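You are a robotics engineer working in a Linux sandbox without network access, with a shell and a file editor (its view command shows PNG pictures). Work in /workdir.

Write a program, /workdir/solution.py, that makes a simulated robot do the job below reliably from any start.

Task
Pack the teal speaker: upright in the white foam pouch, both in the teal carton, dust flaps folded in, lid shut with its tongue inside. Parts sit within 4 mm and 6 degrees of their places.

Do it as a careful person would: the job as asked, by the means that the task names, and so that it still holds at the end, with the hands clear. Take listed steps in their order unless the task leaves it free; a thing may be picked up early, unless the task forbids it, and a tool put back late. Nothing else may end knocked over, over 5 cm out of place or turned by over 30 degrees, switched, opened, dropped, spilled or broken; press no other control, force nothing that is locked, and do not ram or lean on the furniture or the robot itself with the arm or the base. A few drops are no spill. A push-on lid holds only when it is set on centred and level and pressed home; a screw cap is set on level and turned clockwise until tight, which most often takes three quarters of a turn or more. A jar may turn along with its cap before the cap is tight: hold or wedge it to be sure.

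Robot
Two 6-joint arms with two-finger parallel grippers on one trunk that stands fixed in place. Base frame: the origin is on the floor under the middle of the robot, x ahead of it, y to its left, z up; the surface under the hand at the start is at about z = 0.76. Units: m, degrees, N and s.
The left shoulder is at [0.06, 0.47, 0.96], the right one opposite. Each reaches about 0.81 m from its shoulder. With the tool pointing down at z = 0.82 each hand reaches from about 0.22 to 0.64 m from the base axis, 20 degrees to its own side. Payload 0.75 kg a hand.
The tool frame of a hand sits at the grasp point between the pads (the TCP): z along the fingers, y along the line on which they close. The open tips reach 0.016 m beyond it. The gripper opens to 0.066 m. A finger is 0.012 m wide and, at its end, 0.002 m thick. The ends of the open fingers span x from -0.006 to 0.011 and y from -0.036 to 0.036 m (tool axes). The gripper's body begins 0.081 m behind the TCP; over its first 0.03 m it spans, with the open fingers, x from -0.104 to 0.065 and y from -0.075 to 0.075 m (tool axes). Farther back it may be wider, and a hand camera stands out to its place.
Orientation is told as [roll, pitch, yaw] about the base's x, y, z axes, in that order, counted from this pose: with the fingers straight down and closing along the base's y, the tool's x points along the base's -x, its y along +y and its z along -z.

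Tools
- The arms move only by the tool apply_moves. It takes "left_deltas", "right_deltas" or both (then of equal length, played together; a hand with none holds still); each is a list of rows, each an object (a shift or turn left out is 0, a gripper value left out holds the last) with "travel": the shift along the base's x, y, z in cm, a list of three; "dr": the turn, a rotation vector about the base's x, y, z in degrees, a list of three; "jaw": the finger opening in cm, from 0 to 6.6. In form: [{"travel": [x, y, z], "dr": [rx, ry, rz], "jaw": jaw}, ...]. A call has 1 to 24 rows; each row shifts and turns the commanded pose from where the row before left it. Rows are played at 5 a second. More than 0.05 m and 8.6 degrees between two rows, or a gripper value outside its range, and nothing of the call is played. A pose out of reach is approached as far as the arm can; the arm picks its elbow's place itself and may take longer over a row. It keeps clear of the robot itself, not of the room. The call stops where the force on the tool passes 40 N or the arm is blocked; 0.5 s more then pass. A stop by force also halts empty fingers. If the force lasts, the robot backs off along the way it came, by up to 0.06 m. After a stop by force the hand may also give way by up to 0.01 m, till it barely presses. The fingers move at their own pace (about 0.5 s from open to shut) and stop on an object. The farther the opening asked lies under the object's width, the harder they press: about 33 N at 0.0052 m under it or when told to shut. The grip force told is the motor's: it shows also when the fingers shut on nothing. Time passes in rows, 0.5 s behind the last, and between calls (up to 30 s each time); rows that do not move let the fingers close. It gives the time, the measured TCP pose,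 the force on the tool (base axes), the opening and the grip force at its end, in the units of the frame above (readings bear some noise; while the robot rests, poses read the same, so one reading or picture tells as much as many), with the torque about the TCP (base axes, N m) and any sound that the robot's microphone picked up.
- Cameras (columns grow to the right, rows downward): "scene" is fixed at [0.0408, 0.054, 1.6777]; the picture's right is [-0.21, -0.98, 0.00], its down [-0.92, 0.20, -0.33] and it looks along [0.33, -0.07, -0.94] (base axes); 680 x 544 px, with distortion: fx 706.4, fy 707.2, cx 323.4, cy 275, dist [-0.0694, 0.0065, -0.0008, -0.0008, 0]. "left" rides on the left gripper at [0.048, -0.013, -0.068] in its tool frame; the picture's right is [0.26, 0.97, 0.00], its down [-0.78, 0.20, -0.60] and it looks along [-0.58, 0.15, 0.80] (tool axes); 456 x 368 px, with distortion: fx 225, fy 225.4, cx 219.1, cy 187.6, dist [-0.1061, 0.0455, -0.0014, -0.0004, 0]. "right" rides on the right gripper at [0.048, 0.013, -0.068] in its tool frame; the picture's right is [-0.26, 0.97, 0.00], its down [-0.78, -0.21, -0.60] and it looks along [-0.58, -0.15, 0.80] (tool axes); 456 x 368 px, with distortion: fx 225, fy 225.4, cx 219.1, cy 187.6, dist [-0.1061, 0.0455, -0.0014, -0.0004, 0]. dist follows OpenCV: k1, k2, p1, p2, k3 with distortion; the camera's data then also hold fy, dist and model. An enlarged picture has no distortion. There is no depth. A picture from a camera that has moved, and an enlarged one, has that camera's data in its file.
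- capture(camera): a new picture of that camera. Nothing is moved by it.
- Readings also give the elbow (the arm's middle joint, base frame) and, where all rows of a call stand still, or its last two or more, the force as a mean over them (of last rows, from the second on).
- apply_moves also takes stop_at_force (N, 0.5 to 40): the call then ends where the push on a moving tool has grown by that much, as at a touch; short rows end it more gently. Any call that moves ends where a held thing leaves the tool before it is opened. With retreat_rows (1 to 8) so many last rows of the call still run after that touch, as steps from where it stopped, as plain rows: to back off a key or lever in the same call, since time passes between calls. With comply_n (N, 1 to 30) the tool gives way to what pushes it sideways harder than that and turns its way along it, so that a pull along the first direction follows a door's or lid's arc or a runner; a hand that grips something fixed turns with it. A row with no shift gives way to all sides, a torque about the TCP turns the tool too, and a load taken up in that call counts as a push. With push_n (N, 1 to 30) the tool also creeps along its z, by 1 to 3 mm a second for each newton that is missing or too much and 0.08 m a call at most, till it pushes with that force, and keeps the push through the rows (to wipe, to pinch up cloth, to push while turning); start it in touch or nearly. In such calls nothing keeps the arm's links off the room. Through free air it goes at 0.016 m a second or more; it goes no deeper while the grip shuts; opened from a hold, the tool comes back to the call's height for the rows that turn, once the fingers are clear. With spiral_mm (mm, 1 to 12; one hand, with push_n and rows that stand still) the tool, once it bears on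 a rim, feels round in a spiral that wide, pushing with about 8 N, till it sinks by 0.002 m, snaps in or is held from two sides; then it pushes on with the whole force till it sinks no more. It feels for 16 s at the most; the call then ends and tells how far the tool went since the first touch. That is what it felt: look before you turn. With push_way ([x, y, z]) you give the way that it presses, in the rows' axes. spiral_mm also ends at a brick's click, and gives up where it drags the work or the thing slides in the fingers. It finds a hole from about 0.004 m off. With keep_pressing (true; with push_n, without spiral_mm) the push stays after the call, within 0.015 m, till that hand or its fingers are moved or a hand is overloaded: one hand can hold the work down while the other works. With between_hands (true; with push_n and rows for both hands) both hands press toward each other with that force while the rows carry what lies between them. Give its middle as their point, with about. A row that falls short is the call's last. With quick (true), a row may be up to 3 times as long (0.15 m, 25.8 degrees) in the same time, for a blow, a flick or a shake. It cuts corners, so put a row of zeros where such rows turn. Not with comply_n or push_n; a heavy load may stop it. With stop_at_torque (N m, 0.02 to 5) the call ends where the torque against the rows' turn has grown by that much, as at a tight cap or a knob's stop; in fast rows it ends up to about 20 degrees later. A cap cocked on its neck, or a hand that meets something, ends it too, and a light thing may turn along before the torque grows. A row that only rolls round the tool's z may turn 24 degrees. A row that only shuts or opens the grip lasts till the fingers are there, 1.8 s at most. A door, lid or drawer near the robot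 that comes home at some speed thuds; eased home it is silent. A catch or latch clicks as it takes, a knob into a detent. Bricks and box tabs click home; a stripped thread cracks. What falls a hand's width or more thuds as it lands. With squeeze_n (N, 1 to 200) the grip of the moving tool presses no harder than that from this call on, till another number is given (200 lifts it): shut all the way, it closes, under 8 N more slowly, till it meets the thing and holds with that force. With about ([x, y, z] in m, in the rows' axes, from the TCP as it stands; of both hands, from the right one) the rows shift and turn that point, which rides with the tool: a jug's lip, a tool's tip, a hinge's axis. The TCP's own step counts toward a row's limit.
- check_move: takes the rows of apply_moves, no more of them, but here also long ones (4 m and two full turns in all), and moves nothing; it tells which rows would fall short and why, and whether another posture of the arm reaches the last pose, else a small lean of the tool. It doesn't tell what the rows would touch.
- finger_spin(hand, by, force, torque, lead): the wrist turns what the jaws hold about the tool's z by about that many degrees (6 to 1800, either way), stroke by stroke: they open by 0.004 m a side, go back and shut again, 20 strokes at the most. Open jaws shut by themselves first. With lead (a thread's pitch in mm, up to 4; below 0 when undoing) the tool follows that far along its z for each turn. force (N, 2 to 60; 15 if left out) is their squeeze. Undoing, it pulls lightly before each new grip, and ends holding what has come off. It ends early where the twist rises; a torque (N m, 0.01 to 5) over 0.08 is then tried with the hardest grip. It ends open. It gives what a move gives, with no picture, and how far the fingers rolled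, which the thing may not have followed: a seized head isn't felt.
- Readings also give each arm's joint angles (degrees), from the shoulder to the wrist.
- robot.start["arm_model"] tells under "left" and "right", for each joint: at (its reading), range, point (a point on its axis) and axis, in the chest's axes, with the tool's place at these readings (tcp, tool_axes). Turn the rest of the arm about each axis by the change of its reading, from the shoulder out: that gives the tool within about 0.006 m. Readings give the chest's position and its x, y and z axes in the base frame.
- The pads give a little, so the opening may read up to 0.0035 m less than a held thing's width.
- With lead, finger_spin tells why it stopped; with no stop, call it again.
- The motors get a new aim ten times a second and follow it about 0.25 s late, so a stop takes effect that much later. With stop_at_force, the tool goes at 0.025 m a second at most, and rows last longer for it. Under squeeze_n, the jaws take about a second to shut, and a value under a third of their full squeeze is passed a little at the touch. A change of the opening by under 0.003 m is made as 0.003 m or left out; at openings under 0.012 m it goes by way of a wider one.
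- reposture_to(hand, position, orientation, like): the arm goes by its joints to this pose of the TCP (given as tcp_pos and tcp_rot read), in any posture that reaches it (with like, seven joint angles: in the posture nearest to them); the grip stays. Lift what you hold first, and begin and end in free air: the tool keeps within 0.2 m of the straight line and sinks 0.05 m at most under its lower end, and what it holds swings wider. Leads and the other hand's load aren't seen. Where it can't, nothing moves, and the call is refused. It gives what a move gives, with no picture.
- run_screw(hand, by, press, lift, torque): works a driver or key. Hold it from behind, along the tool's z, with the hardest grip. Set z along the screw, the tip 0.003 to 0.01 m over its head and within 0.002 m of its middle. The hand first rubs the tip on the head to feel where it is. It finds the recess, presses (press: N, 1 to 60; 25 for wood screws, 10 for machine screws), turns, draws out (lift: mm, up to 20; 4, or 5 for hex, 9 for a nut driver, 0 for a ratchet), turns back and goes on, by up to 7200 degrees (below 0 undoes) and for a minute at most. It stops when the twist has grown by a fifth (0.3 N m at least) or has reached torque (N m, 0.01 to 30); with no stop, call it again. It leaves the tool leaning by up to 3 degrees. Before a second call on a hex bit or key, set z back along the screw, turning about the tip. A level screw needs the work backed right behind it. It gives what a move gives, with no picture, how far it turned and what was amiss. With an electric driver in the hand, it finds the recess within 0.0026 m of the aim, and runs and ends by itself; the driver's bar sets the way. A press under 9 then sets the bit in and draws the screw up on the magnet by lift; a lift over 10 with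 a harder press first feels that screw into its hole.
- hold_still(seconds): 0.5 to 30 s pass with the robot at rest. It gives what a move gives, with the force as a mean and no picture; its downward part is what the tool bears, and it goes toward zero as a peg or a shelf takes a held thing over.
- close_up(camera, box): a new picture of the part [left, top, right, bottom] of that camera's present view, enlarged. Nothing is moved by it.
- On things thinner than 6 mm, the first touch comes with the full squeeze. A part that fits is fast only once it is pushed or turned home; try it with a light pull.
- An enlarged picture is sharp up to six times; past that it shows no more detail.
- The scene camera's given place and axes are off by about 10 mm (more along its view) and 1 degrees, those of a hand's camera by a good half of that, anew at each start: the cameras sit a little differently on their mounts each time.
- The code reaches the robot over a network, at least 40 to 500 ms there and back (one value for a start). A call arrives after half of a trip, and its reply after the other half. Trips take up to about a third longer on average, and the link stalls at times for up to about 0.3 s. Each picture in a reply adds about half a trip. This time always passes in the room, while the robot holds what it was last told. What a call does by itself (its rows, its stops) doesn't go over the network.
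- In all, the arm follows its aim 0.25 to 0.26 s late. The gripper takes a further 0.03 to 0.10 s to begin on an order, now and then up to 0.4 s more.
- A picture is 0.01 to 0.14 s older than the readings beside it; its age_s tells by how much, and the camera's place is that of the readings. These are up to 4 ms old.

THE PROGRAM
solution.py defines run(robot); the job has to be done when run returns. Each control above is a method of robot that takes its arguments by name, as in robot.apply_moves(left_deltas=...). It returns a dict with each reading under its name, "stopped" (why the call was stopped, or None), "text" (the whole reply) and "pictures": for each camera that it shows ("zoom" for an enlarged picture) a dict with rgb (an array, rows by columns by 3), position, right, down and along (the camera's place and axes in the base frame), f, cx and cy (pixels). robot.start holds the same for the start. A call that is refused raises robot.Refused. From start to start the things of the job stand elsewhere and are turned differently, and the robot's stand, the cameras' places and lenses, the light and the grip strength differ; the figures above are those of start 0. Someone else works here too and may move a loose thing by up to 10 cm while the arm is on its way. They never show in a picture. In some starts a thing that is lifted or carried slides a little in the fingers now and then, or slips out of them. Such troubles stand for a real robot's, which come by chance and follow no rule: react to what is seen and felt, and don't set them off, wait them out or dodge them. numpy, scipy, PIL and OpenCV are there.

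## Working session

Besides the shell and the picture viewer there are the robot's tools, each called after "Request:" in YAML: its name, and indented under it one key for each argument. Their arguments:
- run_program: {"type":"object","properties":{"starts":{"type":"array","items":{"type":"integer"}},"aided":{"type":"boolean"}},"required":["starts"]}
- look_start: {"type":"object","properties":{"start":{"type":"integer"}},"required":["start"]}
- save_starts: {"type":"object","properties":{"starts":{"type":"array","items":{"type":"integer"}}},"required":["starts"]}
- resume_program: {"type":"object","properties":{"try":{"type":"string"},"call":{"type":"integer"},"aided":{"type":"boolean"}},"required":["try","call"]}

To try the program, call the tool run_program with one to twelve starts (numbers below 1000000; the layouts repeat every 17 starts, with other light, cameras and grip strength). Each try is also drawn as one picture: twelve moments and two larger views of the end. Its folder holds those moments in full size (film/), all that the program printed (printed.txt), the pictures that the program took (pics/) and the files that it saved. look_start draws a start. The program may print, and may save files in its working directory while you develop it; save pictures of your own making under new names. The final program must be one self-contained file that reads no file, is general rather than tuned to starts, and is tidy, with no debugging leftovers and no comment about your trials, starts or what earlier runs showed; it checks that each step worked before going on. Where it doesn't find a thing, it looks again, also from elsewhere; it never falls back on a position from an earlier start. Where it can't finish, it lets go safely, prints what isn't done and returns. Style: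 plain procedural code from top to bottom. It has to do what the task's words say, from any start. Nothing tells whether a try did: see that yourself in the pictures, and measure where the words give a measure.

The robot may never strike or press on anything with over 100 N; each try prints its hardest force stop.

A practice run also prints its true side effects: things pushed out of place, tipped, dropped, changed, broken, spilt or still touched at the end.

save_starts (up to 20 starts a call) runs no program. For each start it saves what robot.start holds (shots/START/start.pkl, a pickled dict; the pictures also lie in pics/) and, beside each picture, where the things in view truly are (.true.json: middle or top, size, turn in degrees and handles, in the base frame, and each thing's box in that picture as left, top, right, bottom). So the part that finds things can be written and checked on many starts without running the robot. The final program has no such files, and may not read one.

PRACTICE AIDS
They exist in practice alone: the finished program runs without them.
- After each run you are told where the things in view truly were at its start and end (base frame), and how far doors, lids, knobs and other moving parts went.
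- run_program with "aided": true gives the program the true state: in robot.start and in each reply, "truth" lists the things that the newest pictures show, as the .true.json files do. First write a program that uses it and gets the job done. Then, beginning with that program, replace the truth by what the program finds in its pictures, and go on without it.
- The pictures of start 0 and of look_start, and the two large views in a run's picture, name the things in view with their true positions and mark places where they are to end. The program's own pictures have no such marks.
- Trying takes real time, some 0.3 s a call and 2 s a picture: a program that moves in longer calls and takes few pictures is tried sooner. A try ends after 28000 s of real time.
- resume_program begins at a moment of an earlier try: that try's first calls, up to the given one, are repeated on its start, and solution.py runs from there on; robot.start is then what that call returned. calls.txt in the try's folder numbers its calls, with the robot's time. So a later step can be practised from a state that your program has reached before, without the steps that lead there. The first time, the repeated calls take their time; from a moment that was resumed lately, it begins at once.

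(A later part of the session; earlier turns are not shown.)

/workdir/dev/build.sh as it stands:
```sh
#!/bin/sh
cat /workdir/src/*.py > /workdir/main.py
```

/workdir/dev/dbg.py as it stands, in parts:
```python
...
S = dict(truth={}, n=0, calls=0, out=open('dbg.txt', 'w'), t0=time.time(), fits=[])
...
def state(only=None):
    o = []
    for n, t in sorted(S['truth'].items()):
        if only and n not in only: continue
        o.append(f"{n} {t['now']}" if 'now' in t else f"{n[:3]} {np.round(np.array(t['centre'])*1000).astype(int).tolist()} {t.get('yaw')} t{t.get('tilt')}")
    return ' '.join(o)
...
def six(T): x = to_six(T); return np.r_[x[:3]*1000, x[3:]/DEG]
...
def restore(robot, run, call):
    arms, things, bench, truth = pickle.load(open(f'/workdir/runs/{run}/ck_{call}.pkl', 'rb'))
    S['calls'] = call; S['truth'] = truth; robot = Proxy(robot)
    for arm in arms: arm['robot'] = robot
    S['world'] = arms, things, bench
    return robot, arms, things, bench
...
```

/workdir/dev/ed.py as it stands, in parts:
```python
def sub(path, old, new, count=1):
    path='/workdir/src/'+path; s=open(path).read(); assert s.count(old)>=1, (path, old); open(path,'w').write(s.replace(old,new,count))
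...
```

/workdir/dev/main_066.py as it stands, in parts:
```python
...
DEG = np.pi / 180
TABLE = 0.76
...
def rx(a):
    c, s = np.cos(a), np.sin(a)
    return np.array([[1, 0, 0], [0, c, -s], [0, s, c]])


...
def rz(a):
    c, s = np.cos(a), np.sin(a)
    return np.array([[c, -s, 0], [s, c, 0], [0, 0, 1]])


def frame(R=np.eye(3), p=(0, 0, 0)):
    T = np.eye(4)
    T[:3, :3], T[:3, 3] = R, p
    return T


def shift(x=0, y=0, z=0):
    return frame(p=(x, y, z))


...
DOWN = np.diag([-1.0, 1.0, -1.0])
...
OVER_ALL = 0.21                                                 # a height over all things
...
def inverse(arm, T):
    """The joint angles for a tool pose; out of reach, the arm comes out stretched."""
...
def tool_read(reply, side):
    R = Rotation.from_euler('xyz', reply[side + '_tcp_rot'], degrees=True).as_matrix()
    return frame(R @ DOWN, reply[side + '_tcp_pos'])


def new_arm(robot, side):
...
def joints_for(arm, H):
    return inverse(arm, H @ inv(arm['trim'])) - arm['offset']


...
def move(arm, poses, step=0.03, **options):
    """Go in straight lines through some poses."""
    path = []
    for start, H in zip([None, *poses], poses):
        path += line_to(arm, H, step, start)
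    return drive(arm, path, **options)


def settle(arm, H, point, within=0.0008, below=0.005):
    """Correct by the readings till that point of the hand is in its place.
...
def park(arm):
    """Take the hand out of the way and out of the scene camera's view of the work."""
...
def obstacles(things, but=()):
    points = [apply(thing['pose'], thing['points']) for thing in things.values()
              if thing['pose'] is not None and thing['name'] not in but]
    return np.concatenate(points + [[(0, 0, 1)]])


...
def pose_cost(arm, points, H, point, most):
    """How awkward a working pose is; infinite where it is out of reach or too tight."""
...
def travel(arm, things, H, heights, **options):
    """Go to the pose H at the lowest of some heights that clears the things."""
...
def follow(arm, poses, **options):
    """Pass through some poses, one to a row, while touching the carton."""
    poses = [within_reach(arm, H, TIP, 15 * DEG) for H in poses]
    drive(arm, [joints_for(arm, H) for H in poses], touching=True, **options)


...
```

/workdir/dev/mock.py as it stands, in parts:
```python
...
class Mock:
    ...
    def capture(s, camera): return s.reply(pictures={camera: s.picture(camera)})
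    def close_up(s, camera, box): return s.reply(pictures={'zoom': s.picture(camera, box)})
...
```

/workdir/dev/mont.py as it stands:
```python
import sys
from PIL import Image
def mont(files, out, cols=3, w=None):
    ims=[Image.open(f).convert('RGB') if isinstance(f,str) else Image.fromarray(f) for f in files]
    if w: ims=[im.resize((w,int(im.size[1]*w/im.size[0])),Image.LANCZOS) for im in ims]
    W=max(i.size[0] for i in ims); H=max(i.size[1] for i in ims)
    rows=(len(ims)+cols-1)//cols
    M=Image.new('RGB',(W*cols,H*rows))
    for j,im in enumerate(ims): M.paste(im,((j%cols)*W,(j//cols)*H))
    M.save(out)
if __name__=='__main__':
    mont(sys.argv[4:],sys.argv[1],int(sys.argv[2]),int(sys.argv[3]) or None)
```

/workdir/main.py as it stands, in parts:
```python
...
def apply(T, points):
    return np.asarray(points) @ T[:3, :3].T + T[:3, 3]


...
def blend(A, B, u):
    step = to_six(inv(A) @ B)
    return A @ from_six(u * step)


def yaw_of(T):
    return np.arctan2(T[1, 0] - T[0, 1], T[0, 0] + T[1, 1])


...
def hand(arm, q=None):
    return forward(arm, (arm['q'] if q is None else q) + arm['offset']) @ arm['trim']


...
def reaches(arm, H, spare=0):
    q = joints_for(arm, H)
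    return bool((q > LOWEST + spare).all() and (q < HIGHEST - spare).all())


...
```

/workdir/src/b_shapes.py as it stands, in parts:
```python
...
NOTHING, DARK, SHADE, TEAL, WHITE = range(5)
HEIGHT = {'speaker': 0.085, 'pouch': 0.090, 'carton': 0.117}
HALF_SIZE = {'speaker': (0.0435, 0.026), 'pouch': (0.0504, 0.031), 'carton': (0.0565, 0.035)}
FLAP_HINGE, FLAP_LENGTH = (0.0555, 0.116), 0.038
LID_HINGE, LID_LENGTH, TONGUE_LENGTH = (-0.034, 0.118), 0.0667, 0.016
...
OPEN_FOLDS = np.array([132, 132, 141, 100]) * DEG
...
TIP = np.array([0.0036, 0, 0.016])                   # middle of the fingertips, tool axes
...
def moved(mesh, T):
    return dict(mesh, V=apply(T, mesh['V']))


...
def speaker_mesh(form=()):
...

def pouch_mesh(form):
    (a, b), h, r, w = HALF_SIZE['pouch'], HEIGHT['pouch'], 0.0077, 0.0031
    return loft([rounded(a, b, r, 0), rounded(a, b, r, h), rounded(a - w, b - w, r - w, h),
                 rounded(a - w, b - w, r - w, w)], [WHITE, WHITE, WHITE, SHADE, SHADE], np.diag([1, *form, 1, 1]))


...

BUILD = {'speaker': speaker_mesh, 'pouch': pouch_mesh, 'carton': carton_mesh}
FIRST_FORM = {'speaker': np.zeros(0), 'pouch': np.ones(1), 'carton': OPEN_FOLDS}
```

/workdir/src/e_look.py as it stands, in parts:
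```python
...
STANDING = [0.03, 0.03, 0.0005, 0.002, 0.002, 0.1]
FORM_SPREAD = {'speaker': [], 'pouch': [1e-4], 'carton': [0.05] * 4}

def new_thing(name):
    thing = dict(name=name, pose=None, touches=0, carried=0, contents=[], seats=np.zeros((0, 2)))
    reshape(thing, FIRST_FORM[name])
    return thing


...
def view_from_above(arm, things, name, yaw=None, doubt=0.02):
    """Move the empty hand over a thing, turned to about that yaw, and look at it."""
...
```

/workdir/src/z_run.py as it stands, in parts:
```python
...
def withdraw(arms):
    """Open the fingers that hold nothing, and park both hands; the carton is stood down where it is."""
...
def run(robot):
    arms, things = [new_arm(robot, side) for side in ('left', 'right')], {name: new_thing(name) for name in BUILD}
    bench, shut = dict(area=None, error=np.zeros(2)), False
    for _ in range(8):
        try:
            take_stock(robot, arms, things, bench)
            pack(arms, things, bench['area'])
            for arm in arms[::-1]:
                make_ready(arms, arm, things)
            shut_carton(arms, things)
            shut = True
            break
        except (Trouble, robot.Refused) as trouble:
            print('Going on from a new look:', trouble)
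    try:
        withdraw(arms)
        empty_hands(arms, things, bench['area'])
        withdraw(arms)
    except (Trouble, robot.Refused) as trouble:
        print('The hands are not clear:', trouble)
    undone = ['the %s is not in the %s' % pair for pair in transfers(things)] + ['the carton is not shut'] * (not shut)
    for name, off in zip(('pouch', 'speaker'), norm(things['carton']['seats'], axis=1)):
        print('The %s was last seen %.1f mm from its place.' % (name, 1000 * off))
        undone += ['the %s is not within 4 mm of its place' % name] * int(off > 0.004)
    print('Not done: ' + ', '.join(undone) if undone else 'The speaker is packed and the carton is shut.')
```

View /tmp/m.png

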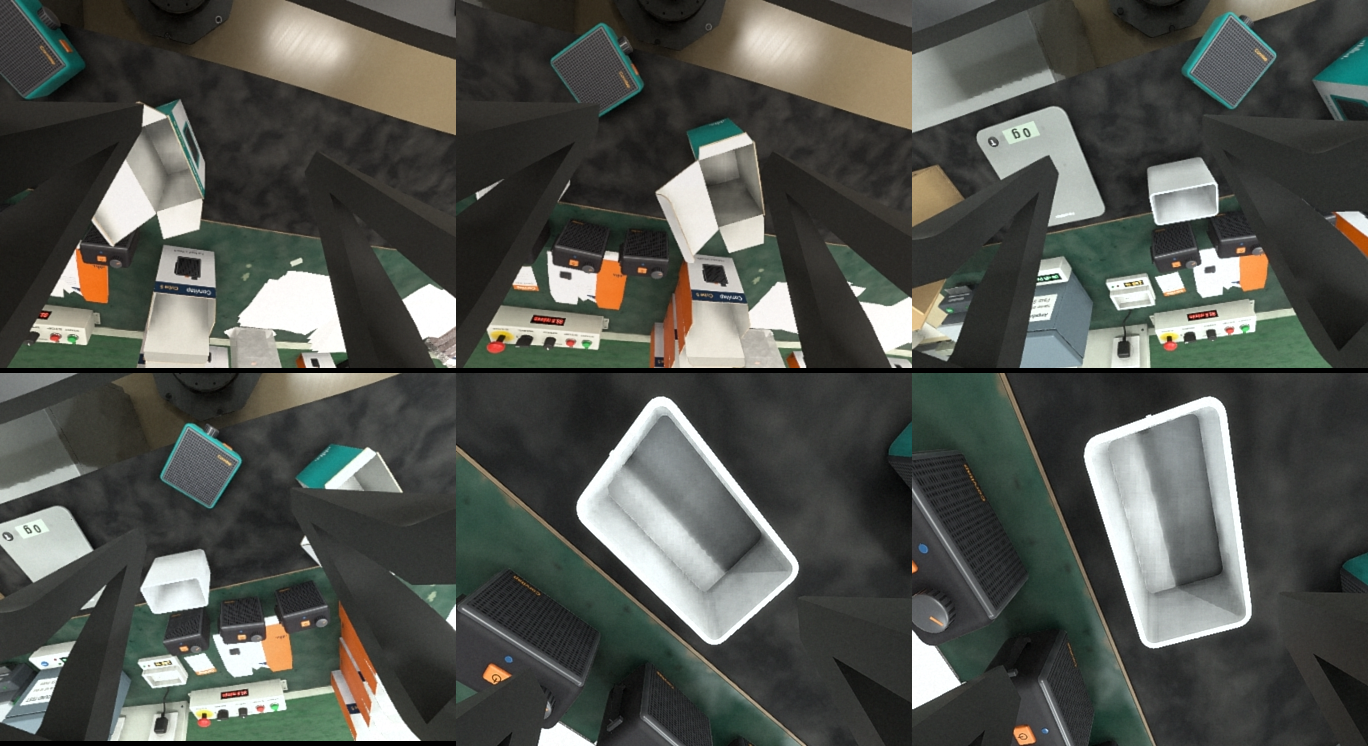

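```bash
cd /workdir && cat > /tmp/p.py <<'E'
import sys; sys.path.insert(0,'dev')
from ed import *
sub('b_shapes.py', """HEIGHT = {'speaker': 0.085, 'pouch': 0.090, 'carton': 0.117}
HALF_SIZE = {'speaker': (0.0435, 0.026), 'pouch': (0.0504, 0.031), 'carton': (0.0565, 0.035)}
""", """FALLEN = 'fallen speaker'
HEIGHT = {'speaker': 0.085, 'pouch': 0.090, 'carton': 0.117, FALLEN: 0.052}
HALF_SIZE = {'speaker': (0.0435, 0.026), 'pouch': (0.0504, 0.031), 'carton': (0.0565, 0.035), FALLEN: (0.0435, 0.0425)}
""")
sub('b_shapes.py', """def pouch_mesh(form):""", """def fallen_mesh(form):
    \"\"\"The speaker lying with its knob towards y; its form is 0 with the grille up and a half turn with it down.\"\"\"
    return moved(speaker_mesh(), frame(rx(-np.pi / 2) @ rz(form[0]), [0, -HALF_SIZE[FALLEN][1], HEIGHT[FALLEN] / 2]))


def pouch_mesh(form):""")
sub('b_shapes.py', """BUILD = {'speaker': speaker_mesh, 'pouch': pouch_mesh, 'carton': carton_mesh}
FIRST_FORM = {'speaker': np.zeros(0), 'pouch': np.ones(1), 'carton': OPEN_FOLDS}""",
"""BUILD = {'speaker': speaker_mesh, 'pouch': pouch_mesh, 'carton': carton_mesh, FALLEN: fallen_mesh}
FIRST_FORM = {'speaker': np.zeros(0), 'pouch': np.ones(1), 'carton': OPEN_FOLDS, FALLEN: np.zeros(1)}""")
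sub('e_look.py', """'carton': [0.05] * 4}""", """'carton': [0.05] * 4, FALLEN: [1e-4]}""")
sub('z_run.py', """    arms, things = [new_arm(robot, side) for side in ('left', 'right')], {name: new_thing(name) for name in BUILD}
""", """    arms = [new_arm(robot, side) for side in ('left', 'right')]
    things = {name: new_thing(name) for name in ('speaker', 'pouch', 'carton')}
""")
E
python /tmp/p.py && sh dev/build.sh && cat > dev/exp.py <<'E'
import sys; sys.path.insert(0, '/workdir/dev')
import dbg
from dbg import *
m = dbg.m
R0 = 0.0062
def arc(place, contact, normal, deep, lean, flip, corner, angles):
    out = []
    for a, d in zip(angles, deep):
        p = np.array([0, -0.0425 + R0 - R0 * max(a, 0), R0]) + rx(a) @ (np.array([0, *contact]) - d * np.array([0, *normal]))
        Rh = rx(lean) @ rz(flip * np.pi / 2) @ DOWN
        edge = TIP + [0.005 * np.sign(corner * Rh[1, 0]), 0, 0]
        out.append(place @ frame(Rh, p) @ frame(p=-edge))
    return out
def run(robot):
    start = robot.start
    robot, arms, things, bench = dbg.restore(robot, '066_start73', 31)
    S['calls'] = 32
    left, arm = arms
    tool = tool_read(start, 'right'); arm.update(q=inverse(arm, tool), aim=tool, held=None, gap=0.0)
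    m.withdraw(arms)
    fallen = new_thing(FALLEN); things[FALLEN] = fallen
    fallen['pose'] = frame(rz(42 * DEG), [0.304, -0.05, TABLE])
    def st(tag): robot.close_up(camera='right', box=[0, 0, 456, 368]); print(tag, state(['speaker']), S['reply'].get('right_force'), flush=True)
    m.view_from_above(arm, things, FALLEN); print(six(fallen['pose']), S['q'])
    P = fallen['pose']
    angles = np.arange(0, 76, 5) * DEG
    deep = np.interp(angles, [0, 35 * DEG, 75 * DEG], [0.004, 0.004, 0.012])
    for flip in (1, -1):
        poses = arc(P, (0.014, 0.0458), (0, 1), deep, 10 * DEG, flip, 1, angles)
        print(flip, [round(pose_cost(arm, obstacles(things, but=[FALLEN]), H, TIP, 10 * DEG), 1) for H in poses[::5]], (joints_for(arm, poses[0]) / DEG).round())
    flip = min((1, -1), key=lambda f: abs(joints_for(arm, arc(P, (0.014, 0.0458), (0, 1), deep, 10 * DEG, f, 1, angles)[0])[5]))
    poses = arc(P, (0.014, 0.0458), (0, 1), deep, 10 * DEG, flip, 1, angles)
    above = shift(z=0.014) @ poses[0]
    m.travel(arm, things, above, (OVER_ALL,), jaw=0.06)
    m.settle(arm, above, TIP); st('above')
    m.move(arm, [poses[0]], step=0.005, touching=True); st('touch')
    for k in range(1, 16, 3):
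        m.follow(arm, poses[k:k + 3]); st('arc %d' % (5 * (k + 2)))
    m.move(arm, [frame(p=P[:3, :3] @ [0, -0.025, 0.0]) @ poses[-1], frame(p=P[:3, :3] @ [0, -0.035, 0.06]) @ poses[-1]], step=0.008); st('away')
    m.park(arm); robot.capture(camera='scene'); print(state(['speaker']))
E
cat > solution.py <<'E'
import sys; sys.path.insert(0, '/workdir/dev')
from exp import run
E
```

```text
(no output)
```

Request:
resume_program:
  try: "066_start73"
  call: 32
  aided: true

```text
start 73: the program ran to its end; ended at 129 s after 28 calls; force stops 0; side effects: none; picture: runs/067_start73/film.png
truly, at the start (base frame, m): teal carton middle [0.398, 0.143, 0.819], turned 32.0 degrees; white foam pouch middle [0.481, -0.149, 0.805], turned -92.0 degrees; teal speaker middle [0.348, -0.042, 0.808], turned 95.0 degrees; right teal dust flap middle [0.342, 0.106, 0.889], turned to 132.0 degrees (shut 0.0, open 90.0); tongue of the teal carton middle [0.44, 0.076, 0.926], turned to 100.0 degrees (shut 90.0, open 0.0); teal carton lid middle [0.429, 0.092, 0.899], turned to 140.1 degrees (shut 0.0, open 90.0); left teal dust flap middle [0.456, 0.177, 0.889], turned to 132.0 degrees (shut 0.0, open 90.0); volume knob middle [0.604, 0.083, 0.85], turned to 60.0 degrees (shut 0.0, open 120.0); power key middle [0.607, 0.056, 0.846], slid to -0.0 (shut 0.0, open 0.002); portable speaker middle [0.605, 0.058, 0.802], turned -86.0 degrees; left dust flap middle [0.673, 0.156, 0.894], turned to 90.0 degrees (shut 0.0, open 90.0); carrying strap middle [0.608, 0.014, 0.809], turned to -0.0 degrees (shut 0.0, open 180.0); check scale tare button middle [0.324, -0.435, 0.779], slid to -0.0 (shut 0.0, open 0.002); volume knob middle [0.613, -0.037, 0.85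], turned to 60.0 degrees (shut 0.0, open 120.0); right dust flap middle [0.671, 0.268, 0.894], turned to 90.0 degrees (shut 0.0, open 90.0); tuck flap middle [0.703, 0.212, 0.952], turned to 12.0 degrees (shut 90.0, open 0.0)
truly, at the end (base frame, m): teal carton middle [0.398, 0.143, 0.819], turned 32.0 degrees; white foam pouch middle [0.481, -0.149, 0.805], turned -92.0 degrees; teal speaker middle [0.349, -0.097, 0.808], turned 42.0 degrees; check scale tare button middle [0.324, -0.435, 0.779], slid to -0.0 (shut 0.0, open 0.002); check scale middle [0.41, -0.38, 0.769], turned -90.0 degrees; left teal dust flap middle [0.456, 0.177, 0.889], turned to 132.0 degrees (shut 0.0, open 90.0); right teal dust flap middle [0.342, 0.106, 0.889], turned to 132.0 degrees (shut 0.0, open 90.0); scrap of tape middle [0.633, 0.473, 0.76], turned -48.0 degrees
truly, parts that move: right teal dust flap turns from 0 (shut) to 90 (open) degrees: 132 at the start, 132 to 132 on the way, 132 at the end; tongue of the teal carton turns from 90 (shut) to 0 (open) degrees: 100 at the start, 100 to 100 on the way, 100 at the end; teal carton lid turns from 0 (shut) to 90 (open) degrees: 140.1 at the start, 140.1 to 140.1 on the way, 140.1 at the end; left teal dust flap turns from 0 (shut) to 90 (open) degrees: 132 at the start, 132 to 132 on the way, 132 at the end; volume knob turns from 0 (shut) to 120 (open) degrees: 60 at the start, 60 to 60 on the way, 60 at the end; power key slides from 0 (shut) to 2 (open) mm: -0 at the start, -0 to -0 on the way, -0 at the end; left dust flap turns from 0 (shut) to 90 (open) degrees: 90 at the start, 90 to 90 on the way, 90 at the end; carrying strap turns from 0 (shut) to 180 (open) degrees: -0 at the start, -0 to -0 on the way, -0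 at the end
[306.49 -53.65 760.81   0.     0.    42.55] 0.7251184834123223
1 [np.float64(0.5), np.float64(0.6), np.float64(3.2), inf] [ 52.  33.  88.  12.  57. -88.]
-1 [np.float64(0.6), np.float64(0.6), np.float64(0.5), np.float64(3.3)] [51. 33. 88. 12. 57. 92.]
above spe [307, -50, 786] 42.0 t90 None
touch spe [307, -49, 786] 42.0 t90 None
arc 15 spe [309, -57, 786] 47.0 t90 None
arc 30 spe [313, -67, 786] 55.0 t90 None
arc 45 spe [315, -69, 786] 55.0 t90 None
arc 60 spe [315, -69, 787] 55.0 t88 None
arc 75 spe [320, -72, 794] 55.0 t78 None
away spe [349, -97, 808] 42.0 t0 None
spe [349, -97, 808] 42.0 t0
```

```bash
cd /workdir && ls runs/067_start73/pics | grep png | tr '\n' ' '; cat runs/067_start73/dbg.txt | cut -c1-200 | tail -16; python dev/mont.py /tmp/m.png 4 380 $(ls runs/067_start73/pics/*zoom.png | tail -9) runs/067_start73/fit_000.jpg
```

```text
053_zoom.png 058_zoom.png 060_zoom.png 063_zoom.png 065_zoom.png 067_zoom.png 069_zoom.png 072_zoom.png 075_zoom.png 079_scene.png [35]   jaw 0.014 {} 0.0141 0.0 pou [481, -149, 805] -92.0 t0 spe [307, -50, 786] 42.0 t90
[37]   jaw 0.066 {'squeeze_n': 200} 0.0659 0.1 pou [481, -149, 805] -92.0 t0 spe [307, -50, 786] 42.0 t90
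[39] look r fallen speaker fit 0 q0.73 change [-0.6 -4.4  0.8  0.6] tilt [-0.  0.]
[42]   settle [-3.7 -6.3  2.9] [-0.1  0.8 -1. ] turn [-0.2  0.5  0.1] elbow 87
[46]   follow miss [-1.9  3.6  3.2] elbow 88 car [398, 143, 819] 32.0 t0 lid 140.1 tongue 100.0
[48]   follow miss [-0.6  4.2  4.3] elbow 89 car [398, 143, 819] 32.0 t0 lid 140.1 tongue 100.0
[50]   follow miss [-6.2 10.6  9.4] elbow 89 car [398, 143, 819] 32.0 t0 lid 140.1 tongue 100.0
[52]   follow miss [-10.8  16.1  17.2] elbow 90 car [398, 143, 819] 32.0 t0 lid 140.1 tongue 100.0
[54]   follow miss [-5.5 14.8 25.8] elbow 90 car [398, 143, 819] 32.0 t0 lid 140.1 tongue 100.0
```

View /tmp/m.png

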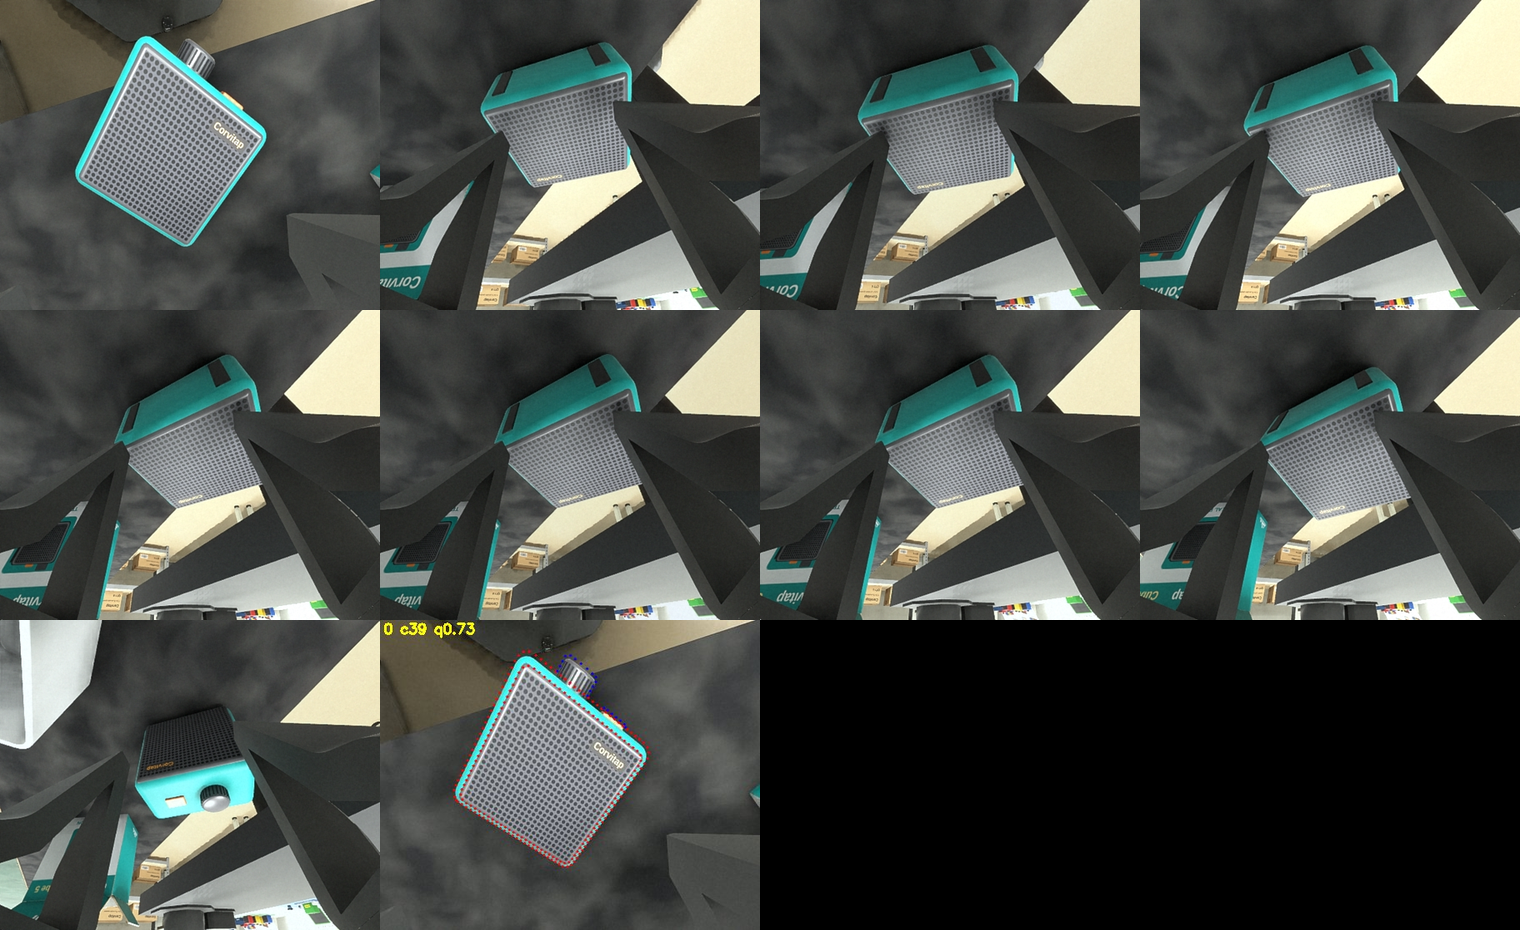

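```bash
cd /workdir && cat > dev/exp.py <<'E'
import sys; sys.path.insert(0, '/workdir/dev')
import dbg
from dbg import *
m = dbg.m
def tips(place, y, z, flip, lean=0, x=0):
    return place @ frame(rx(lean * DEG) @ rz(flip * np.pi / 2) @ DOWN, [x, y, z]) @ frame(p=-TIP)
def run(robot):
    start = robot.start
    robot, arms, things, bench = dbg.restore(robot, '066_start73', 31)
    S['calls'] = 32
    left, arm = arms
    tool = tool_read(start, 'right'); arm.update(q=inverse(arm, tool), aim=tool, held=None, gap=0.0)
    m.withdraw(arms)
    fallen = new_thing(FALLEN); things[FALLEN] = fallen; sp = things['speaker']
    fallen['pose'] = frame(rz(42 * DEG), [0.304, -0.05, TABLE])
    def st(tag, H=None):
        F = S['reply'].get('right_force')
        robot.close_up(camera='right', box=[0, 0, 456, 368]); print(tag, state(['speaker']), F, '' if H is None else ((apply(inv(P) @ hand(arm), TIP) - apply(inv(P) @ H, TIP)) * 1000).round(1), flush=True)
    def best_flip(P): return min((1, -1), key=lambda f: abs(joints_for(arm, tips(P, 0, 0.05, f))[5]))
    for trial, (y0, deep, lean, slide) in enumerate([(-0.029, 0.014, 5, 0), (-0.029, 0.010, 0, 1), (-0.024, 0.014, -5, 0), (-0.031, 0.018, 5, 2)]):
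        sp['pose'] = None
        m.view_from_above(arm, things, FALLEN, doubt=0.03); P = fallen['pose']; print('=== trial', trial, six(P), round(S['q'], 2)); flip = best_flip(P)
        if slide:
            m.move(arm, [tips(P, 0, 0.064, flip)], jaw=0.06); m.settle(arm, tips(P, 0, 0.064, flip), TIP)
            Q = P @ (shift(0.03, 0) if slide == 1 else frame(rz(-30 * DEG), [-0.02, 0, 0]))
            m.move(arm, [tips(P, 0, 0.042, flip), tips(Q, 0, 0.042, flip)], step=0.008, touching=True); st('slid', tips(Q, 0, 0.042, flip))
            m.move(arm, [shift(z=0.03) @ hand(arm)], step=0.01, touching=True); fallen['pose'] = Q
            m.view_from_above(arm, things, FALLEN, doubt=0.03); P = fallen['pose']; print(' slide miss', six(inv(Q) @ P)); flip = best_flip(P)
        above = tips(P, y0, 0.062, flip, lean)
        m.move(arm, [above], jaw=0.05); m.settle(arm, above, TIP); st('above', above)
        way = [tips(P, y, z, flip, lean) for y, z in np.linspace((y0, 0.052 - deep), (-0.11, 0.024), 5)]
        m.move(arm, [way[0]], step=0.008, touching=True); st('press', way[0])
        for H in way[1:]:
            m.follow(arm, [blend(way[0] if H is way[1] else last, H, u) for u in np.linspace(0.2, 1, 5)]); last = H; st(' drag', H)
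        m.move(arm, [tips(P, -0.125, 0.04, flip, lean), tips(P, -0.125, 0.12, flip, lean)], step=0.012); st('away')
        t = S['truth']['speaker']
        if t['tilt'] > 10: 
            fallen['pose'] = frame(rz(t['yaw'] * DEG), [t['centre'][0] - 0.003, t['centre'][1], TABLE]); continue
        # push it over again, towards where it lay
        U = frame(rz(yaw_of(P)), [t['centre'][0] - 0.003, t['centre'][1], TABLE])
        m.move(arm, [tips(U, -0.045, 0.12, flip, 15), tips(U, -0.045, 0.076, flip, 15), tips(U, 0.03, 0.078, flip, 15), tips(U, 0.03, 0.13, flip, 15)], step=0.012, touching=True)
        st('toppled'); t = S['truth']['speaker']
        fallen['pose'] = frame(rz(yaw_of(P)), [t['centre'][0] - 0.003, t['centre'][1], TABLE]) @ shift(y=-0.005)
    m.park(arm); robot.capture(camera='scene'); print(state(['speaker']))
E
```

```text
(no output)
```

Request:
resume_program:
  try: "066_start73"
  call: 32
  aided: true

```text
start 73: the program crashed; ended at 217 s after 89 calls; force stops 1, the hardest at 40 N; side effects: speaker was pushed out of place; teal speaker is still touched; picture: runs/068_start73/film.png
truly, at the start (base frame, m): teal carton middle [0.398, 0.143, 0.819], turned 32.0 degrees; white foam pouch middle [0.481, -0.149, 0.805], turned -92.0 degrees; teal speaker middle [0.348, -0.042, 0.808], turned 95.0 degrees; right teal dust flap middle [0.342, 0.106, 0.889], turned to 132.0 degrees (shut 0.0, open 90.0); tongue of the teal carton middle [0.44, 0.076, 0.926], turned to 100.0 degrees (shut 90.0, open 0.0); teal carton lid middle [0.429, 0.092, 0.899], turned to 140.1 degrees (shut 0.0, open 90.0); left teal dust flap middle [0.456, 0.177, 0.889], turned to 132.0 degrees (shut 0.0, open 90.0); volume knob middle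 [0.604, 0.083, 0.85], turned to 60.0 degrees (shut 0.0, open 120.0); power key middle [0.607, 0.056, 0.846], slid to -0.0 (shut 0.0, open 0.002); portable speaker middle [0.605, 0.058, 0.802], turned -86.0 degrees; left dust flap middle [0.673, 0.156, 0.894], turned to 90.0 degrees (shut 0.0, open 90.0); carrying strap middle [0.608, 0.014, 0.809], turned to -0.0 degrees (shut 0.0, open 180.0); check scale tare button middle [0.324, -0.435, 0.779], slid to -0.0 (shut 0.0, open 0.002); volume knob middle [0.613, -0.037, 0.85], turned to 60.0 degrees (shut 0.0, open 120.0); right dust flap middle [0.671, 0.268, 0.894], turned to 90.0 degrees (shut 0.0, open 90.0); tuck flap middle [0.703, 0.212, 0.952], turned to 12.0 degrees (shut 90.0, open 0.0)
truly, at the end (base frame, m): teal carton middle [0.398, 0.143, 0.819], turned 32.0 degrees; white foam pouch middle [0.608, -0.215, 0.805], turned -109.0 degrees; teal speaker middle [0.558, -0.122, 0.786], turned 66.0 degrees; carrying strap middle [0.639, -0.099, 0.809], turned to -0.0 degrees (shut 0.0, open 180.0); power key middle [0.63, -0.058, 0.846], slid to -0.0 (shut 0.0, open 0.002); volume knob middle [0.681, -0.181, 0.85], turned to 60.0 degrees (shut 0.0, open 120.0); portable speaker middle [0.627, -0.056, 0.802], turned -74.0 degrees; portable speaker middle [0.672, -0.204, 0.802], turned -109.0 degrees; power key middle [0.673, -0.207, 0.846], slid to -0.0 (shut 0.0, open 0.002); volume knob middle [0.622, -0.032, 0.85], turned to 60.0 degrees (shut 0.0, open 120.0); carrying strap middle [0.658, -0.246, 0.809], turned to -0.0 degrees (shut 0.0, open 180.0); carrying strap middle [0.608, 0.014, 0.809], turned to -0.0 degrees (shut 0.0, open 180.0); power key middle [0.607, 0.056, 0.846], slid to -0.0 (shut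 0.0, open 0.002); portable speaker middle [0.605, 0.058, 0.802], turned -86.0 degrees; torn flat carton middle [0.772, -0.059, 0.762], turned -90.0 degrees; volume knob middle [0.604, 0.083, 0.85], turned to 60.0 degrees (shut 0.0, open 120.0)
truly, parts that move: right teal dust flap turns from 0 (shut) to 90 (open) degrees: 132 at the start, 132 to 132 on the way, 132 at the end; tongue of the teal carton turns from 90 (shut) to 0 (open) degrees: 100 at the start, 100 to 100 on the way, 100 at the end; teal carton lid turns from 0 (shut) to 90 (open) degrees: 140.1 at the start, 140.1 to 140.1 on the way, 140.1 at the end; left teal dust flap turns from 0 (shut) to 90 (open) degrees: 132 at the start, 132 to 132 on the way, 132 at the end; volume knob turns from 0 (shut) to 120 (open) degrees: 60 at the start, 60 to 60 on the way, 60 at the end; power key slides from 0 (shut) to 2 (open) mm: -0 at the start, -0 to -0 on the way, -0 at the end; left dust flap turns from 0 (shut) to 90 (open) degrees: 90 at the start, 90 to 90 on the way, 90 at the end; carrying strap turns from 0 (shut) to 180 (open) degrees: -0 at the start, -0 to -0 on the way, -0 at the end
 -4.8, 13.4] [ 7.8  9.4 14.7]
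 drag spe [418, -61, 786] 62.0 t90 [-10.0, -4.1, 17.9] [11.6 15.6 19.4]
 drag spe [439, -67, 786] 62.0 t90 [-11.9, -4.8, 20.0] [15.9 14.6 24. ]
 drag spe [458, -76, 786] 62.0 t90 [-10.2, -2.1, 20.9] [17.3 13.8 28.8]
away spe [474, -95, 786] 62.0 t90 [0.6, -0.1, -4.2] 
=== trial 2 [473.78 -96.9  760.15   0.     0.    62.55] 0.81
above spe [474, -95, 786] 62.0 t90 [-9.5, -10.1, 1.0] [-0.5 -0.4  1.8]
press spe [475, -93, 786] 62.0 t90 [-2.6, -2.3, 16.0] [ 2.1 -2.  14.7]
 drag spe [487, -91, 786] 63.0 t90 [-11.8, -6.4, 14.2] [10.  10.5 18.6]
 drag spe [501, -94, 786] 64.0 t90 [-11.3, -2.8, 14.5] [15.8 16.2 22.5]
 drag spe [522, -104, 786] 65.0 t90 [-13.9, -5.4, 20.1] [16.8 14.8 27.4]
 drag spe [540, -113, 786] 68.0 t90 [4.6, 8.9, 13.6] [18.5 13.8 32.3]
away spe [546, -125, 786] 70.0 t90 [-0.6, -1.1, 0.4] 
=== trial 3 [ 546.11 -126.69  760.1     0.      0.     70.64] 0.78
slid spe [537, -132, 786] 65.0 t90 [13.0, 7.9, 3.9] [ 3.4 -3.8 11.6]
 slide miss [ 6.11  8.95 -0.07  0.    0.   24.65]
above spe [528, -136, 786] 65.0 t90 [-5.9, -4.4, 14.6] [-20.8  14.6  -7.7]
press spe [534, -132, 786] 65.0 t90 [4.6, 1.5, 31.5] [-14.3  10.5  18.8]
Traceback (most recent call last):
  File "/workdir/dev/exp.py", line 34, in run
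    m.follow(arm, [blend(way[0] if H is way[1] else last, H, u) for u in np.linspace(0.2, 1, 5)]); last = H; st(' drag', H)
    ~~~~~~~~^^^^^^^^^^^^^^^^^^^^^^^^^^^^^^^^^^^^^^^^^^^^^^^^^^^^^^^^^^^^^^^^^^^^^^^^^^^^^^^^^^^^^
  File "/workdir/dev/dbg.py", line 55, in g
    try: r = f(*a, **k)
             ~^^^^^^^^^
  File "/workdir/main.py", line 1340, in follow
    drive(arm, [joints_for(arm, H) for H in poses], touching=True, **options)
    ~~~~~^^^^^^^^^^^^^^^^^^^^^^^^^^^^^^^^^^^^^^^^^^^^^^^^^^^^^^^^^^^^^^^^^^^^
  File "/workdir/dev/dbg.py", line 55, in g
    try: r = f(*a, **k)
             ~^^^^^^^^^
  File "/workdir/dev/dbg.py", line 55, in g
    try: r = f(*a, **k)
             ~^^^^^^^^^
  File "/workdir/main.py", line 538, in drive
    raise Trouble('the %s arm was stopped: %s' % (side, reply['stopped']))
main.Trouble: the right arm was stopped: stopped in row 6 (right hand): the force on the tool passed its limit at 40 N (the readings are from after the stop); the commanded pose is now the measured one
```

```bash
cd /workdir && cat runs/068_start73/printed.txt | head -40 | cut -c1-160
```

```text
=== trial 0 [292.86 -44.87 760.6    0.     0.    60.87] 0.83
above spe [292, -42, 786] 61.0 t90 [-1.6, -2.0, -0.4] [-0.4 -0.3  2.1]
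press spe [293, -40, 786] 61.0 t90 [-0.7, -2.2, 20.7] [ 1.5 -0.2 14. ]
 drag spe [301, -37, 789] 61.0 t86 [-8.3, -5.0, 20.0] [ 7.5 14.6 18.2]
 drag spe [317, -42, 789] 62.0 t85 [-7.2, -2.1, 20.0] [11.5 17.2 22.1]
 drag spe [331, -46, 790] 62.0 t85 [-11.4, -4.0, 24.0] [14.9 22.3 25.9]
 drag spe [354, -55, 789] 62.0 t86 [-9.4, -3.2, 24.3] [17.8 19.  29.6]
away spe [375, -82, 786] 61.0 t90 [0.7, 0.2, -4.2] 
=== trial 1 [375.53 -84.77 760.25   0.     0.    61.77] 0.83
slid spe [391, -58, 786] 61.0 t90 [-6.8, -10.1, 10.8] [-0.2 -2.5 10.2]
 slide miss [-1.39 -2.35  0.35  0.    0.   -0.26]
above spe [391, -58, 786] 61.0 t90 [-1.4, -2.1, -0.5] [ 0.5  0.2 -1.3]
press spe [391, -58, 786] 61.0 t90 [0.8, -0.1, 14.6] [0.7 0.1 9.9]
 drag spe [404, -57, 786] 62.0 t90 [-9.9, -4.8, 13.4] [ 7.8  9.4 14.7]
 drag spe [418, -61, 786] 62.0 t90 [-10.0, -4.1, 17.9] [11.6 15.6 19.4]
 drag spe [439, -67, 786] 62.0 t90 [-11.9, -4.8, 20.0] [15.9 14.6 24. ]
 drag spe [458, -76, 786] 62.0 t90 [-10.2, -2.1, 20.9] [17.3 13.8 28.8]
away spe [474, -95, 786] 62.0 t90 [0.6, -0.1, -4.2] 
=== trial 2 [473.78 -96.9  760.15   0.     0.    62.55] 0.81
above spe [474, -95, 786] 62.0 t90 [-9.5, -10.1, 1.0] [-0.5 -0.4  1.8]
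press spe [475, -93, 786] 62.0 t90 [-2.6, -2.3, 16.0] [ 2.1 -2.  14.7]
 drag spe [487, -91, 786] 63.0 t90 [-11.8, -6.4, 14.2] [10.  10.5 18.6]
 drag spe [501, -94, 786] 64.0 t90 [-11.3, -2.8, 14.5] [15.8 16.2 22.5]
 drag spe [522, -104, 786] 65.0 t90 [-13.9, -5.4, 20.1] [16.8 14.8 27.4]
 drag spe [540, -113, 786] 68.0 t90 [4.6, 8.9, 13.6] [18.5 13.8 32.3]
away spe [546, -125, 786] 70.0 t90 [-0.6, -1.1, 0.4] 
=== trial 3 [ 546.11 -126.69  760.1     0.      0.     70.64] 0.78
slid spe [537, -132, 786] 65.0 t90 [13.0, 7.9, 3.9] [ 3.4 -3.8 11.6]
 slide miss [ 6.11  8.95 -0.07  0.    0.   24.65]
above spe [528, -136, 786] 65.0 t90 [-5.9, -4.4, 14.6] [-20.8  14.6  -7.7]
press spe [534, -132, 786] 65.0 t90 [4.6, 1.5, 31.5] [-14.3  10.5  18.8]
Traceback (most recent call last):
  File "/workdir/dev/exp.py", line 34, in run
    m.follow(arm, [blend(way[0] if H is way[1] else last, H, u) for u in np.linspace(0.2, 1, 5)]); last = H; st(' drag', H)
    ~~~~~~~~^^^^^^^^^^^^^^^^^^^^^^^^^^^^^^^^^^^^^^^^^^^^^^^^^^^^^^^^^^^^^^^^^^^^^^^^^^^^^^^^^^^^^
  File "/workdir/dev/dbg.py", line 55, in g
```

```bash
cd /workdir && cat > dev/exp.py <<'E'
import sys; sys.path.insert(0, '/workdir/dev')
import dbg
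from dbg import *
m = dbg.m
def tips(place, y, z, flip, lean=0, x=0):
    return place @ frame(rx(lean * DEG) @ rz(flip * np.pi / 2) @ DOWN, [x, y, z]) @ frame(p=-TIP)
TRIALS = [(-0.038, 0.014, 0, 1), (-0.040, 0.014, 5, -1), (-0.036, 0.014, 5, 1), (-0.038, 0.009, 0, -1), (-0.042, 0.012, 0, 1)]
def run(robot):
    start = robot.start
    robot, arms, things, bench = dbg.restore(robot, '066_start73', 31)
    S['calls'] = 32
    left, arm = arms
    tool = tool_read(start, 'right'); arm.update(q=inverse(arm, tool), aim=tool, held=None, gap=0.0)
    m.withdraw(arms); robot.capture(camera='scene')
    fallen = new_thing(FALLEN); things[FALLEN] = fallen; sp = things['speaker']; sp['pose'] = None
    def from_truth(yaw=None):
        t = S['truth']['speaker']
        return frame(rz(t['yaw'] * DEG if yaw is None else yaw), [t['centre'][0] - 0.003, t['centre'][1], TABLE])
    print(state(['speaker']))
    if S['truth']['speaker']['tilt'] < 45: return
    fallen['pose'] = from_truth() @ shift(y=-0.005)
    def st(tag, H=None):
        F = S['reply'].get('right_force')
        robot.close_up(camera='right', box=[0, 0, 456, 368]); print(tag, state(['speaker']), F, '' if H is None else ((apply(inv(P) @ hand(arm), TIP) - apply(inv(P) @ H, TIP)) * 1000).round(1), flush=True)
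    for trial, (y0, deep, lean, flip) in enumerate(TRIALS):
        m.view_from_above(arm, things, FALLEN, doubt=0.03); P = fallen['pose']; print('=== trial', trial, TRIALS[trial], six(P).round(), round(S['q'], 2))
        Q = frame(P[:3, :3], [0.305, -0.045, P[2, 3]])
        if norm((Q - P)[:2, 3]) > 0.015:
            m.move(arm, [tips(P, 0, 0.064, flip)], jaw=0.06); m.settle(arm, tips(P, 0, 0.064, flip), TIP)
            m.move(arm, [tips(P, 0, 0.044, flip), tips(Q, 0, 0.044, flip)], step=0.008, touching=True)
            m.move(arm, [shift(z=0.03) @ hand(arm)], step=0.01, touching=True); fallen['pose'] = Q
            m.view_from_above(arm, things, FALLEN, doubt=0.03); P = fallen['pose']; print(' slide miss', six(inv(Q) @ P).round(1))
        if not reaches(arm, tips(P, 0, 0.06, flip), 5 * DEG): flip = -flip
        above = tips(P, y0, 0.062, flip, lean)
        m.move(arm, [above], jaw=0.05); m.settle(arm, above, TIP)
        way = [tips(P, y, z, flip, lean) for y, z in [(y0, 0.052 - deep), (-0.060, 0.052 - deep), (-0.075, 0.048 - deep), (-0.085, 0.026), (-0.09, 0.018)]]
        m.move(arm, [way[0]], step=0.008, touching=True); st('press', way[0])
        for last, H in zip(way, way[1:]):
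            m.follow(arm, [blend(last, H, u) for u in np.linspace(0.2, 1, 5)]); st(' drag', H)
        m.move(arm, [tips(P, -0.115, 0.025, flip, lean), tips(P, -0.12, 0.12, flip, lean)], step=0.010); st('away')
        if S['truth']['speaker']['tilt'] < 10:
            U = from_truth(yaw_of(P))
            m.move(arm, [tips(U, -0.045, 0.12, flip, 15), tips(U, -0.045, 0.076, flip, 15), tips(U, 0.035, 0.08, flip, 15), tips(U, 0.035, 0.13, flip, 15)], step=0.012, touching=True)
            st('toppled')
            if S['truth']['speaker']['tilt'] < 45: break
        fallen['pose'] = from_truth(yaw_of(P)) @ shift(y=-0.005)
    m.park(arm); robot.capture(camera='scene'); print(state(['speaker']))
E
```

```text
(no output)
```

Request:
resume_program:
  try: "066_start73"
  call: 32
  aided: true

```text
start 73: the program ran to its end; ended at 297 s after 130 calls; force stops 0; side effects: none; picture: runs/069_start73/film.png
truly, at the start (base frame, m): teal carton middle [0.398, 0.143, 0.819], turned 32.0 degrees; white foam pouch middle [0.481, -0.149, 0.805], turned -92.0 degrees; teal speaker middle [0.348, -0.042, 0.808], turned 95.0 degrees; right teal dust flap middle [0.342, 0.106, 0.889], turned to 132.0 degrees (shut 0.0, open 90.0); tongue of the teal carton middle [0.44, 0.076, 0.926], turned to 100.0 degrees (shut 90.0, open 0.0); teal carton lid middle [0.429, 0.092, 0.899], turned to 140.1 degrees (shut 0.0, open 90.0); left teal dust flap middle [0.456, 0.177, 0.889], turned to 132.0 degrees (shut 0.0, open 90.0); volume knob middle [0.604, 0.083, 0.85], turned to 60.0 degrees (shut 0.0, open 120.0); power key middle [0.607, 0.056, 0.846], slid to -0.0 (shut 0.0, open 0.002); portable speaker middle [0.605, 0.058, 0.802], turned -86.0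 degrees; left dust flap middle [0.673, 0.156, 0.894], turned to 90.0 degrees (shut 0.0, open 90.0); carrying strap middle [0.608, 0.014, 0.809], turned to -0.0 degrees (shut 0.0, open 180.0); check scale tare button middle [0.324, -0.435, 0.779], slid to -0.0 (shut 0.0, open 0.002); volume knob middle [0.613, -0.037, 0.85], turned to 60.0 degrees (shut 0.0, open 120.0); right dust flap middle [0.671, 0.268, 0.894], turned to 90.0 degrees (shut 0.0, open 90.0); tuck flap middle [0.703, 0.212, 0.952], turned to 12.0 degrees (shut 90.0, open 0.0)
truly, at the end (base frame, m): teal carton middle [0.398, 0.143, 0.819], turned 32.0 degrees; white foam pouch middle [0.481, -0.149, 0.805], turned -92.0 degrees; teal speaker middle [0.307, -0.04, 0.786], turned 63.0 degrees; check scale tare button middle [0.324, -0.435, 0.779], slid to -0.0 (shut 0.0, open 0.002); check scale middle [0.41, -0.38, 0.769], turned -90.0 degrees; left teal dust flap middle [0.456, 0.177, 0.889], turned to 132.0 degrees (shut 0.0, open 90.0); right teal dust flap middle [0.342, 0.106, 0.889], turned to 132.0 degrees (shut 0.0, open 90.0); scrap of tape middle [0.633, 0.473, 0.76], turned -48.0 degrees
truly, parts that move: right teal dust flap turns from 0 (shut) to 90 (open) degrees: 132 at the start, 132 to 132 on the way, 132 at the end; tongue of the teal carton turns from 90 (shut) to 0 (open) degrees: 100 at the start, 100 to 100 on the way, 100 at the end; teal carton lid turns from 0 (shut) to 90 (open) degrees: 140.1 at the start, 140.1 to 140.1 on the way, 140.1 at the end; left teal dust flap turns from 0 (shut) to 90 (open) degrees: 132 at the start, 132 to 132 on the way, 132 at the end; volume knob turns from 0 (shut) to 120 (open) degrees: 60 at the start, 60 to 60 on the way,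 60 at the end; power key slides from 0 (shut) to 2 (open) mm: -0 at the start, -0 to -0 on the way, -0 at the end; left dust flap turns from 0 (shut) to 90 (open) degrees: 90 at the start, 90 to 90 on the way, 90 at the end; carrying strap turns from 0 (shut) to 180 (open) degrees: -0 at the start, -0 to -0 on the way, -0 at the end
 1) [293. -45. 761.   0.   0.  61.] 0.79
press spe [293, -41, 786] 61.0 t90 [-6.7, -9.3, 20.1] [ 3.7 -0.6 13.7]
 drag spe [303, -40, 786] 61.0 t89 [-7.4, -3.4, 15.0] [ 8.2 13.2 13.9]
 drag spe [312, -43, 804] 59.0 t62 [0.4, -2.7, 14.9] [11.3 -1.9 17.7]
 drag spe [299, -36, 786] 61.0 t90 [-6.2, -6.6, 1.9] [-0.2 -0.2 -0.9]
 drag spe [299, -36, 786] 61.0 t90 [-4.9, -5.2, 2.8] [1.9 0.7 0.6]
away spe [299, -36, 786] 61.0 t90 [-0.7, 0.6, -5.2] 
=== trial 1 (-0.04, 0.014, 5, -1) [301. -39. 760.   0.   0.  61.] 0.82
press spe [301, -33, 786] 61.0 t90 [-6.9, -8.2, 18.2] [ 3.2 -0.3 14.6]
 drag spe [318, -41, 805] 61.0 t60 [-2.5, -5.7, 9.1] [ 3.9 -6.  10.6]
 drag spe [287, -27, 786] 61.0 t90 [-7.6, -7.1, 0.0] [-1.5 -0.7  1.3]
 drag spe [287, -27, 786] 61.0 t90 [-6.4, -7.3, 1.3] [-1.4  1.8  0.3]
 drag spe [287, -27, 786] 61.0 t90 [-6.0, -5.8, 3.2] [-1.1  1.   0.6]
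away spe [287, -27, 786] 61.0 t90 [-1.8, 0.1, -4.2] 
=== trial 2 (-0.036, 0.014, 5, 1) [287. -29. 760.   0.   0.  61.] 0.83
 slide miss [ 4.7  6.8 -0.1  0.   0.   2.8]
press spe [301, -33, 786] 63.0 t90 [-3.6, -4.5, 19.3] [ 0.5 -0.3 14.4]
 drag spe [323, -40, 805] 64.0 t61 [-3.6, -4.0, 13.1] [ 4.4  0.8 14.3]
 drag spe [289, -26, 786] 63.0 t90 [-6.6, -7.9, 2.0] [-3.3 -2.1 -1.7]
 drag spe [289, -26, 786] 63.0 t90 [-6.1, -6.9, 2.0] [-2.3 -1.  -0.8]
 drag spe [289, -26, 786] 63.0 t90 [-0.5, 0.9, 1.9] [ 1.  -1.2  3. ]
away spe [289, -26, 786] 63.0 t90 [0.3, 2.0, -3.6] 
=== trial 3 (-0.038, 0.009, 0, -1) [291. -29. 760.   0.   0.  64.] 0.81
 slide miss [4.4 7.5 0.4 0.  0.  0.6]
press spe [300, -34, 786] 64.0 t90 [0.4, -0.9, 14.5] [ 1.  -0.4  9. ]
 drag spe [315, -37, 786] 64.0 t90 [-6.2, -5.3, 9.4] [5.3 6.7 9.3]
 drag spe [327, -40, 786] 65.0 t90 [-9.4, -4.5, 13.2] [ 8.6 10.2 13.3]
 drag spe [336, -39, 786] 65.0 t90 [-9.3, -6.6, 24.7] [13.7 12.6 26.7]
 drag spe [343, -36, 786] 65.0 t90 [-12.7, -8.8, 29.8] [18.7 11.8 35.1]
away spe [372, -59, 786] 65.0 t90 [-0.7, -0.1, -4.5] 
=== trial 4 (-0.042, 0.012, 0, 1) [372. -62. 760.   0.   0.  66.] 0.79
 slide miss [ 1.2 -7.7 -0.2  0.   0.  -1.1]
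press spe [311, -44, 786] 64.0 t90 [-2.8, -4.2, 15.4] [-0.7 -0.7 12.1]
 drag spe [325, -47, 800] 65.0 t69 [-2.9, -4.5, 8.7] [ 2.5 -2.9 10.3]
 drag spe [335, -54, 810] 63.0 t45 [-5.1, -7.1, 2.4] [-0.8 -0.3  2.4]
 drag spe [307, -40, 786] 63.0 t90 [-6.3, -6.8, 1.3] [-3.   0.6 -0.2]
 drag spe [307, -40, 786] 63.0 t90 [-7.7, -7.5, 1.3] [-3.1  0.3 -0.5]
away spe [307, -40, 786] 63.0 t90 [-0.6, -0.2, -3.4] 
spe [307, -40, 786] 63.0 t90
```

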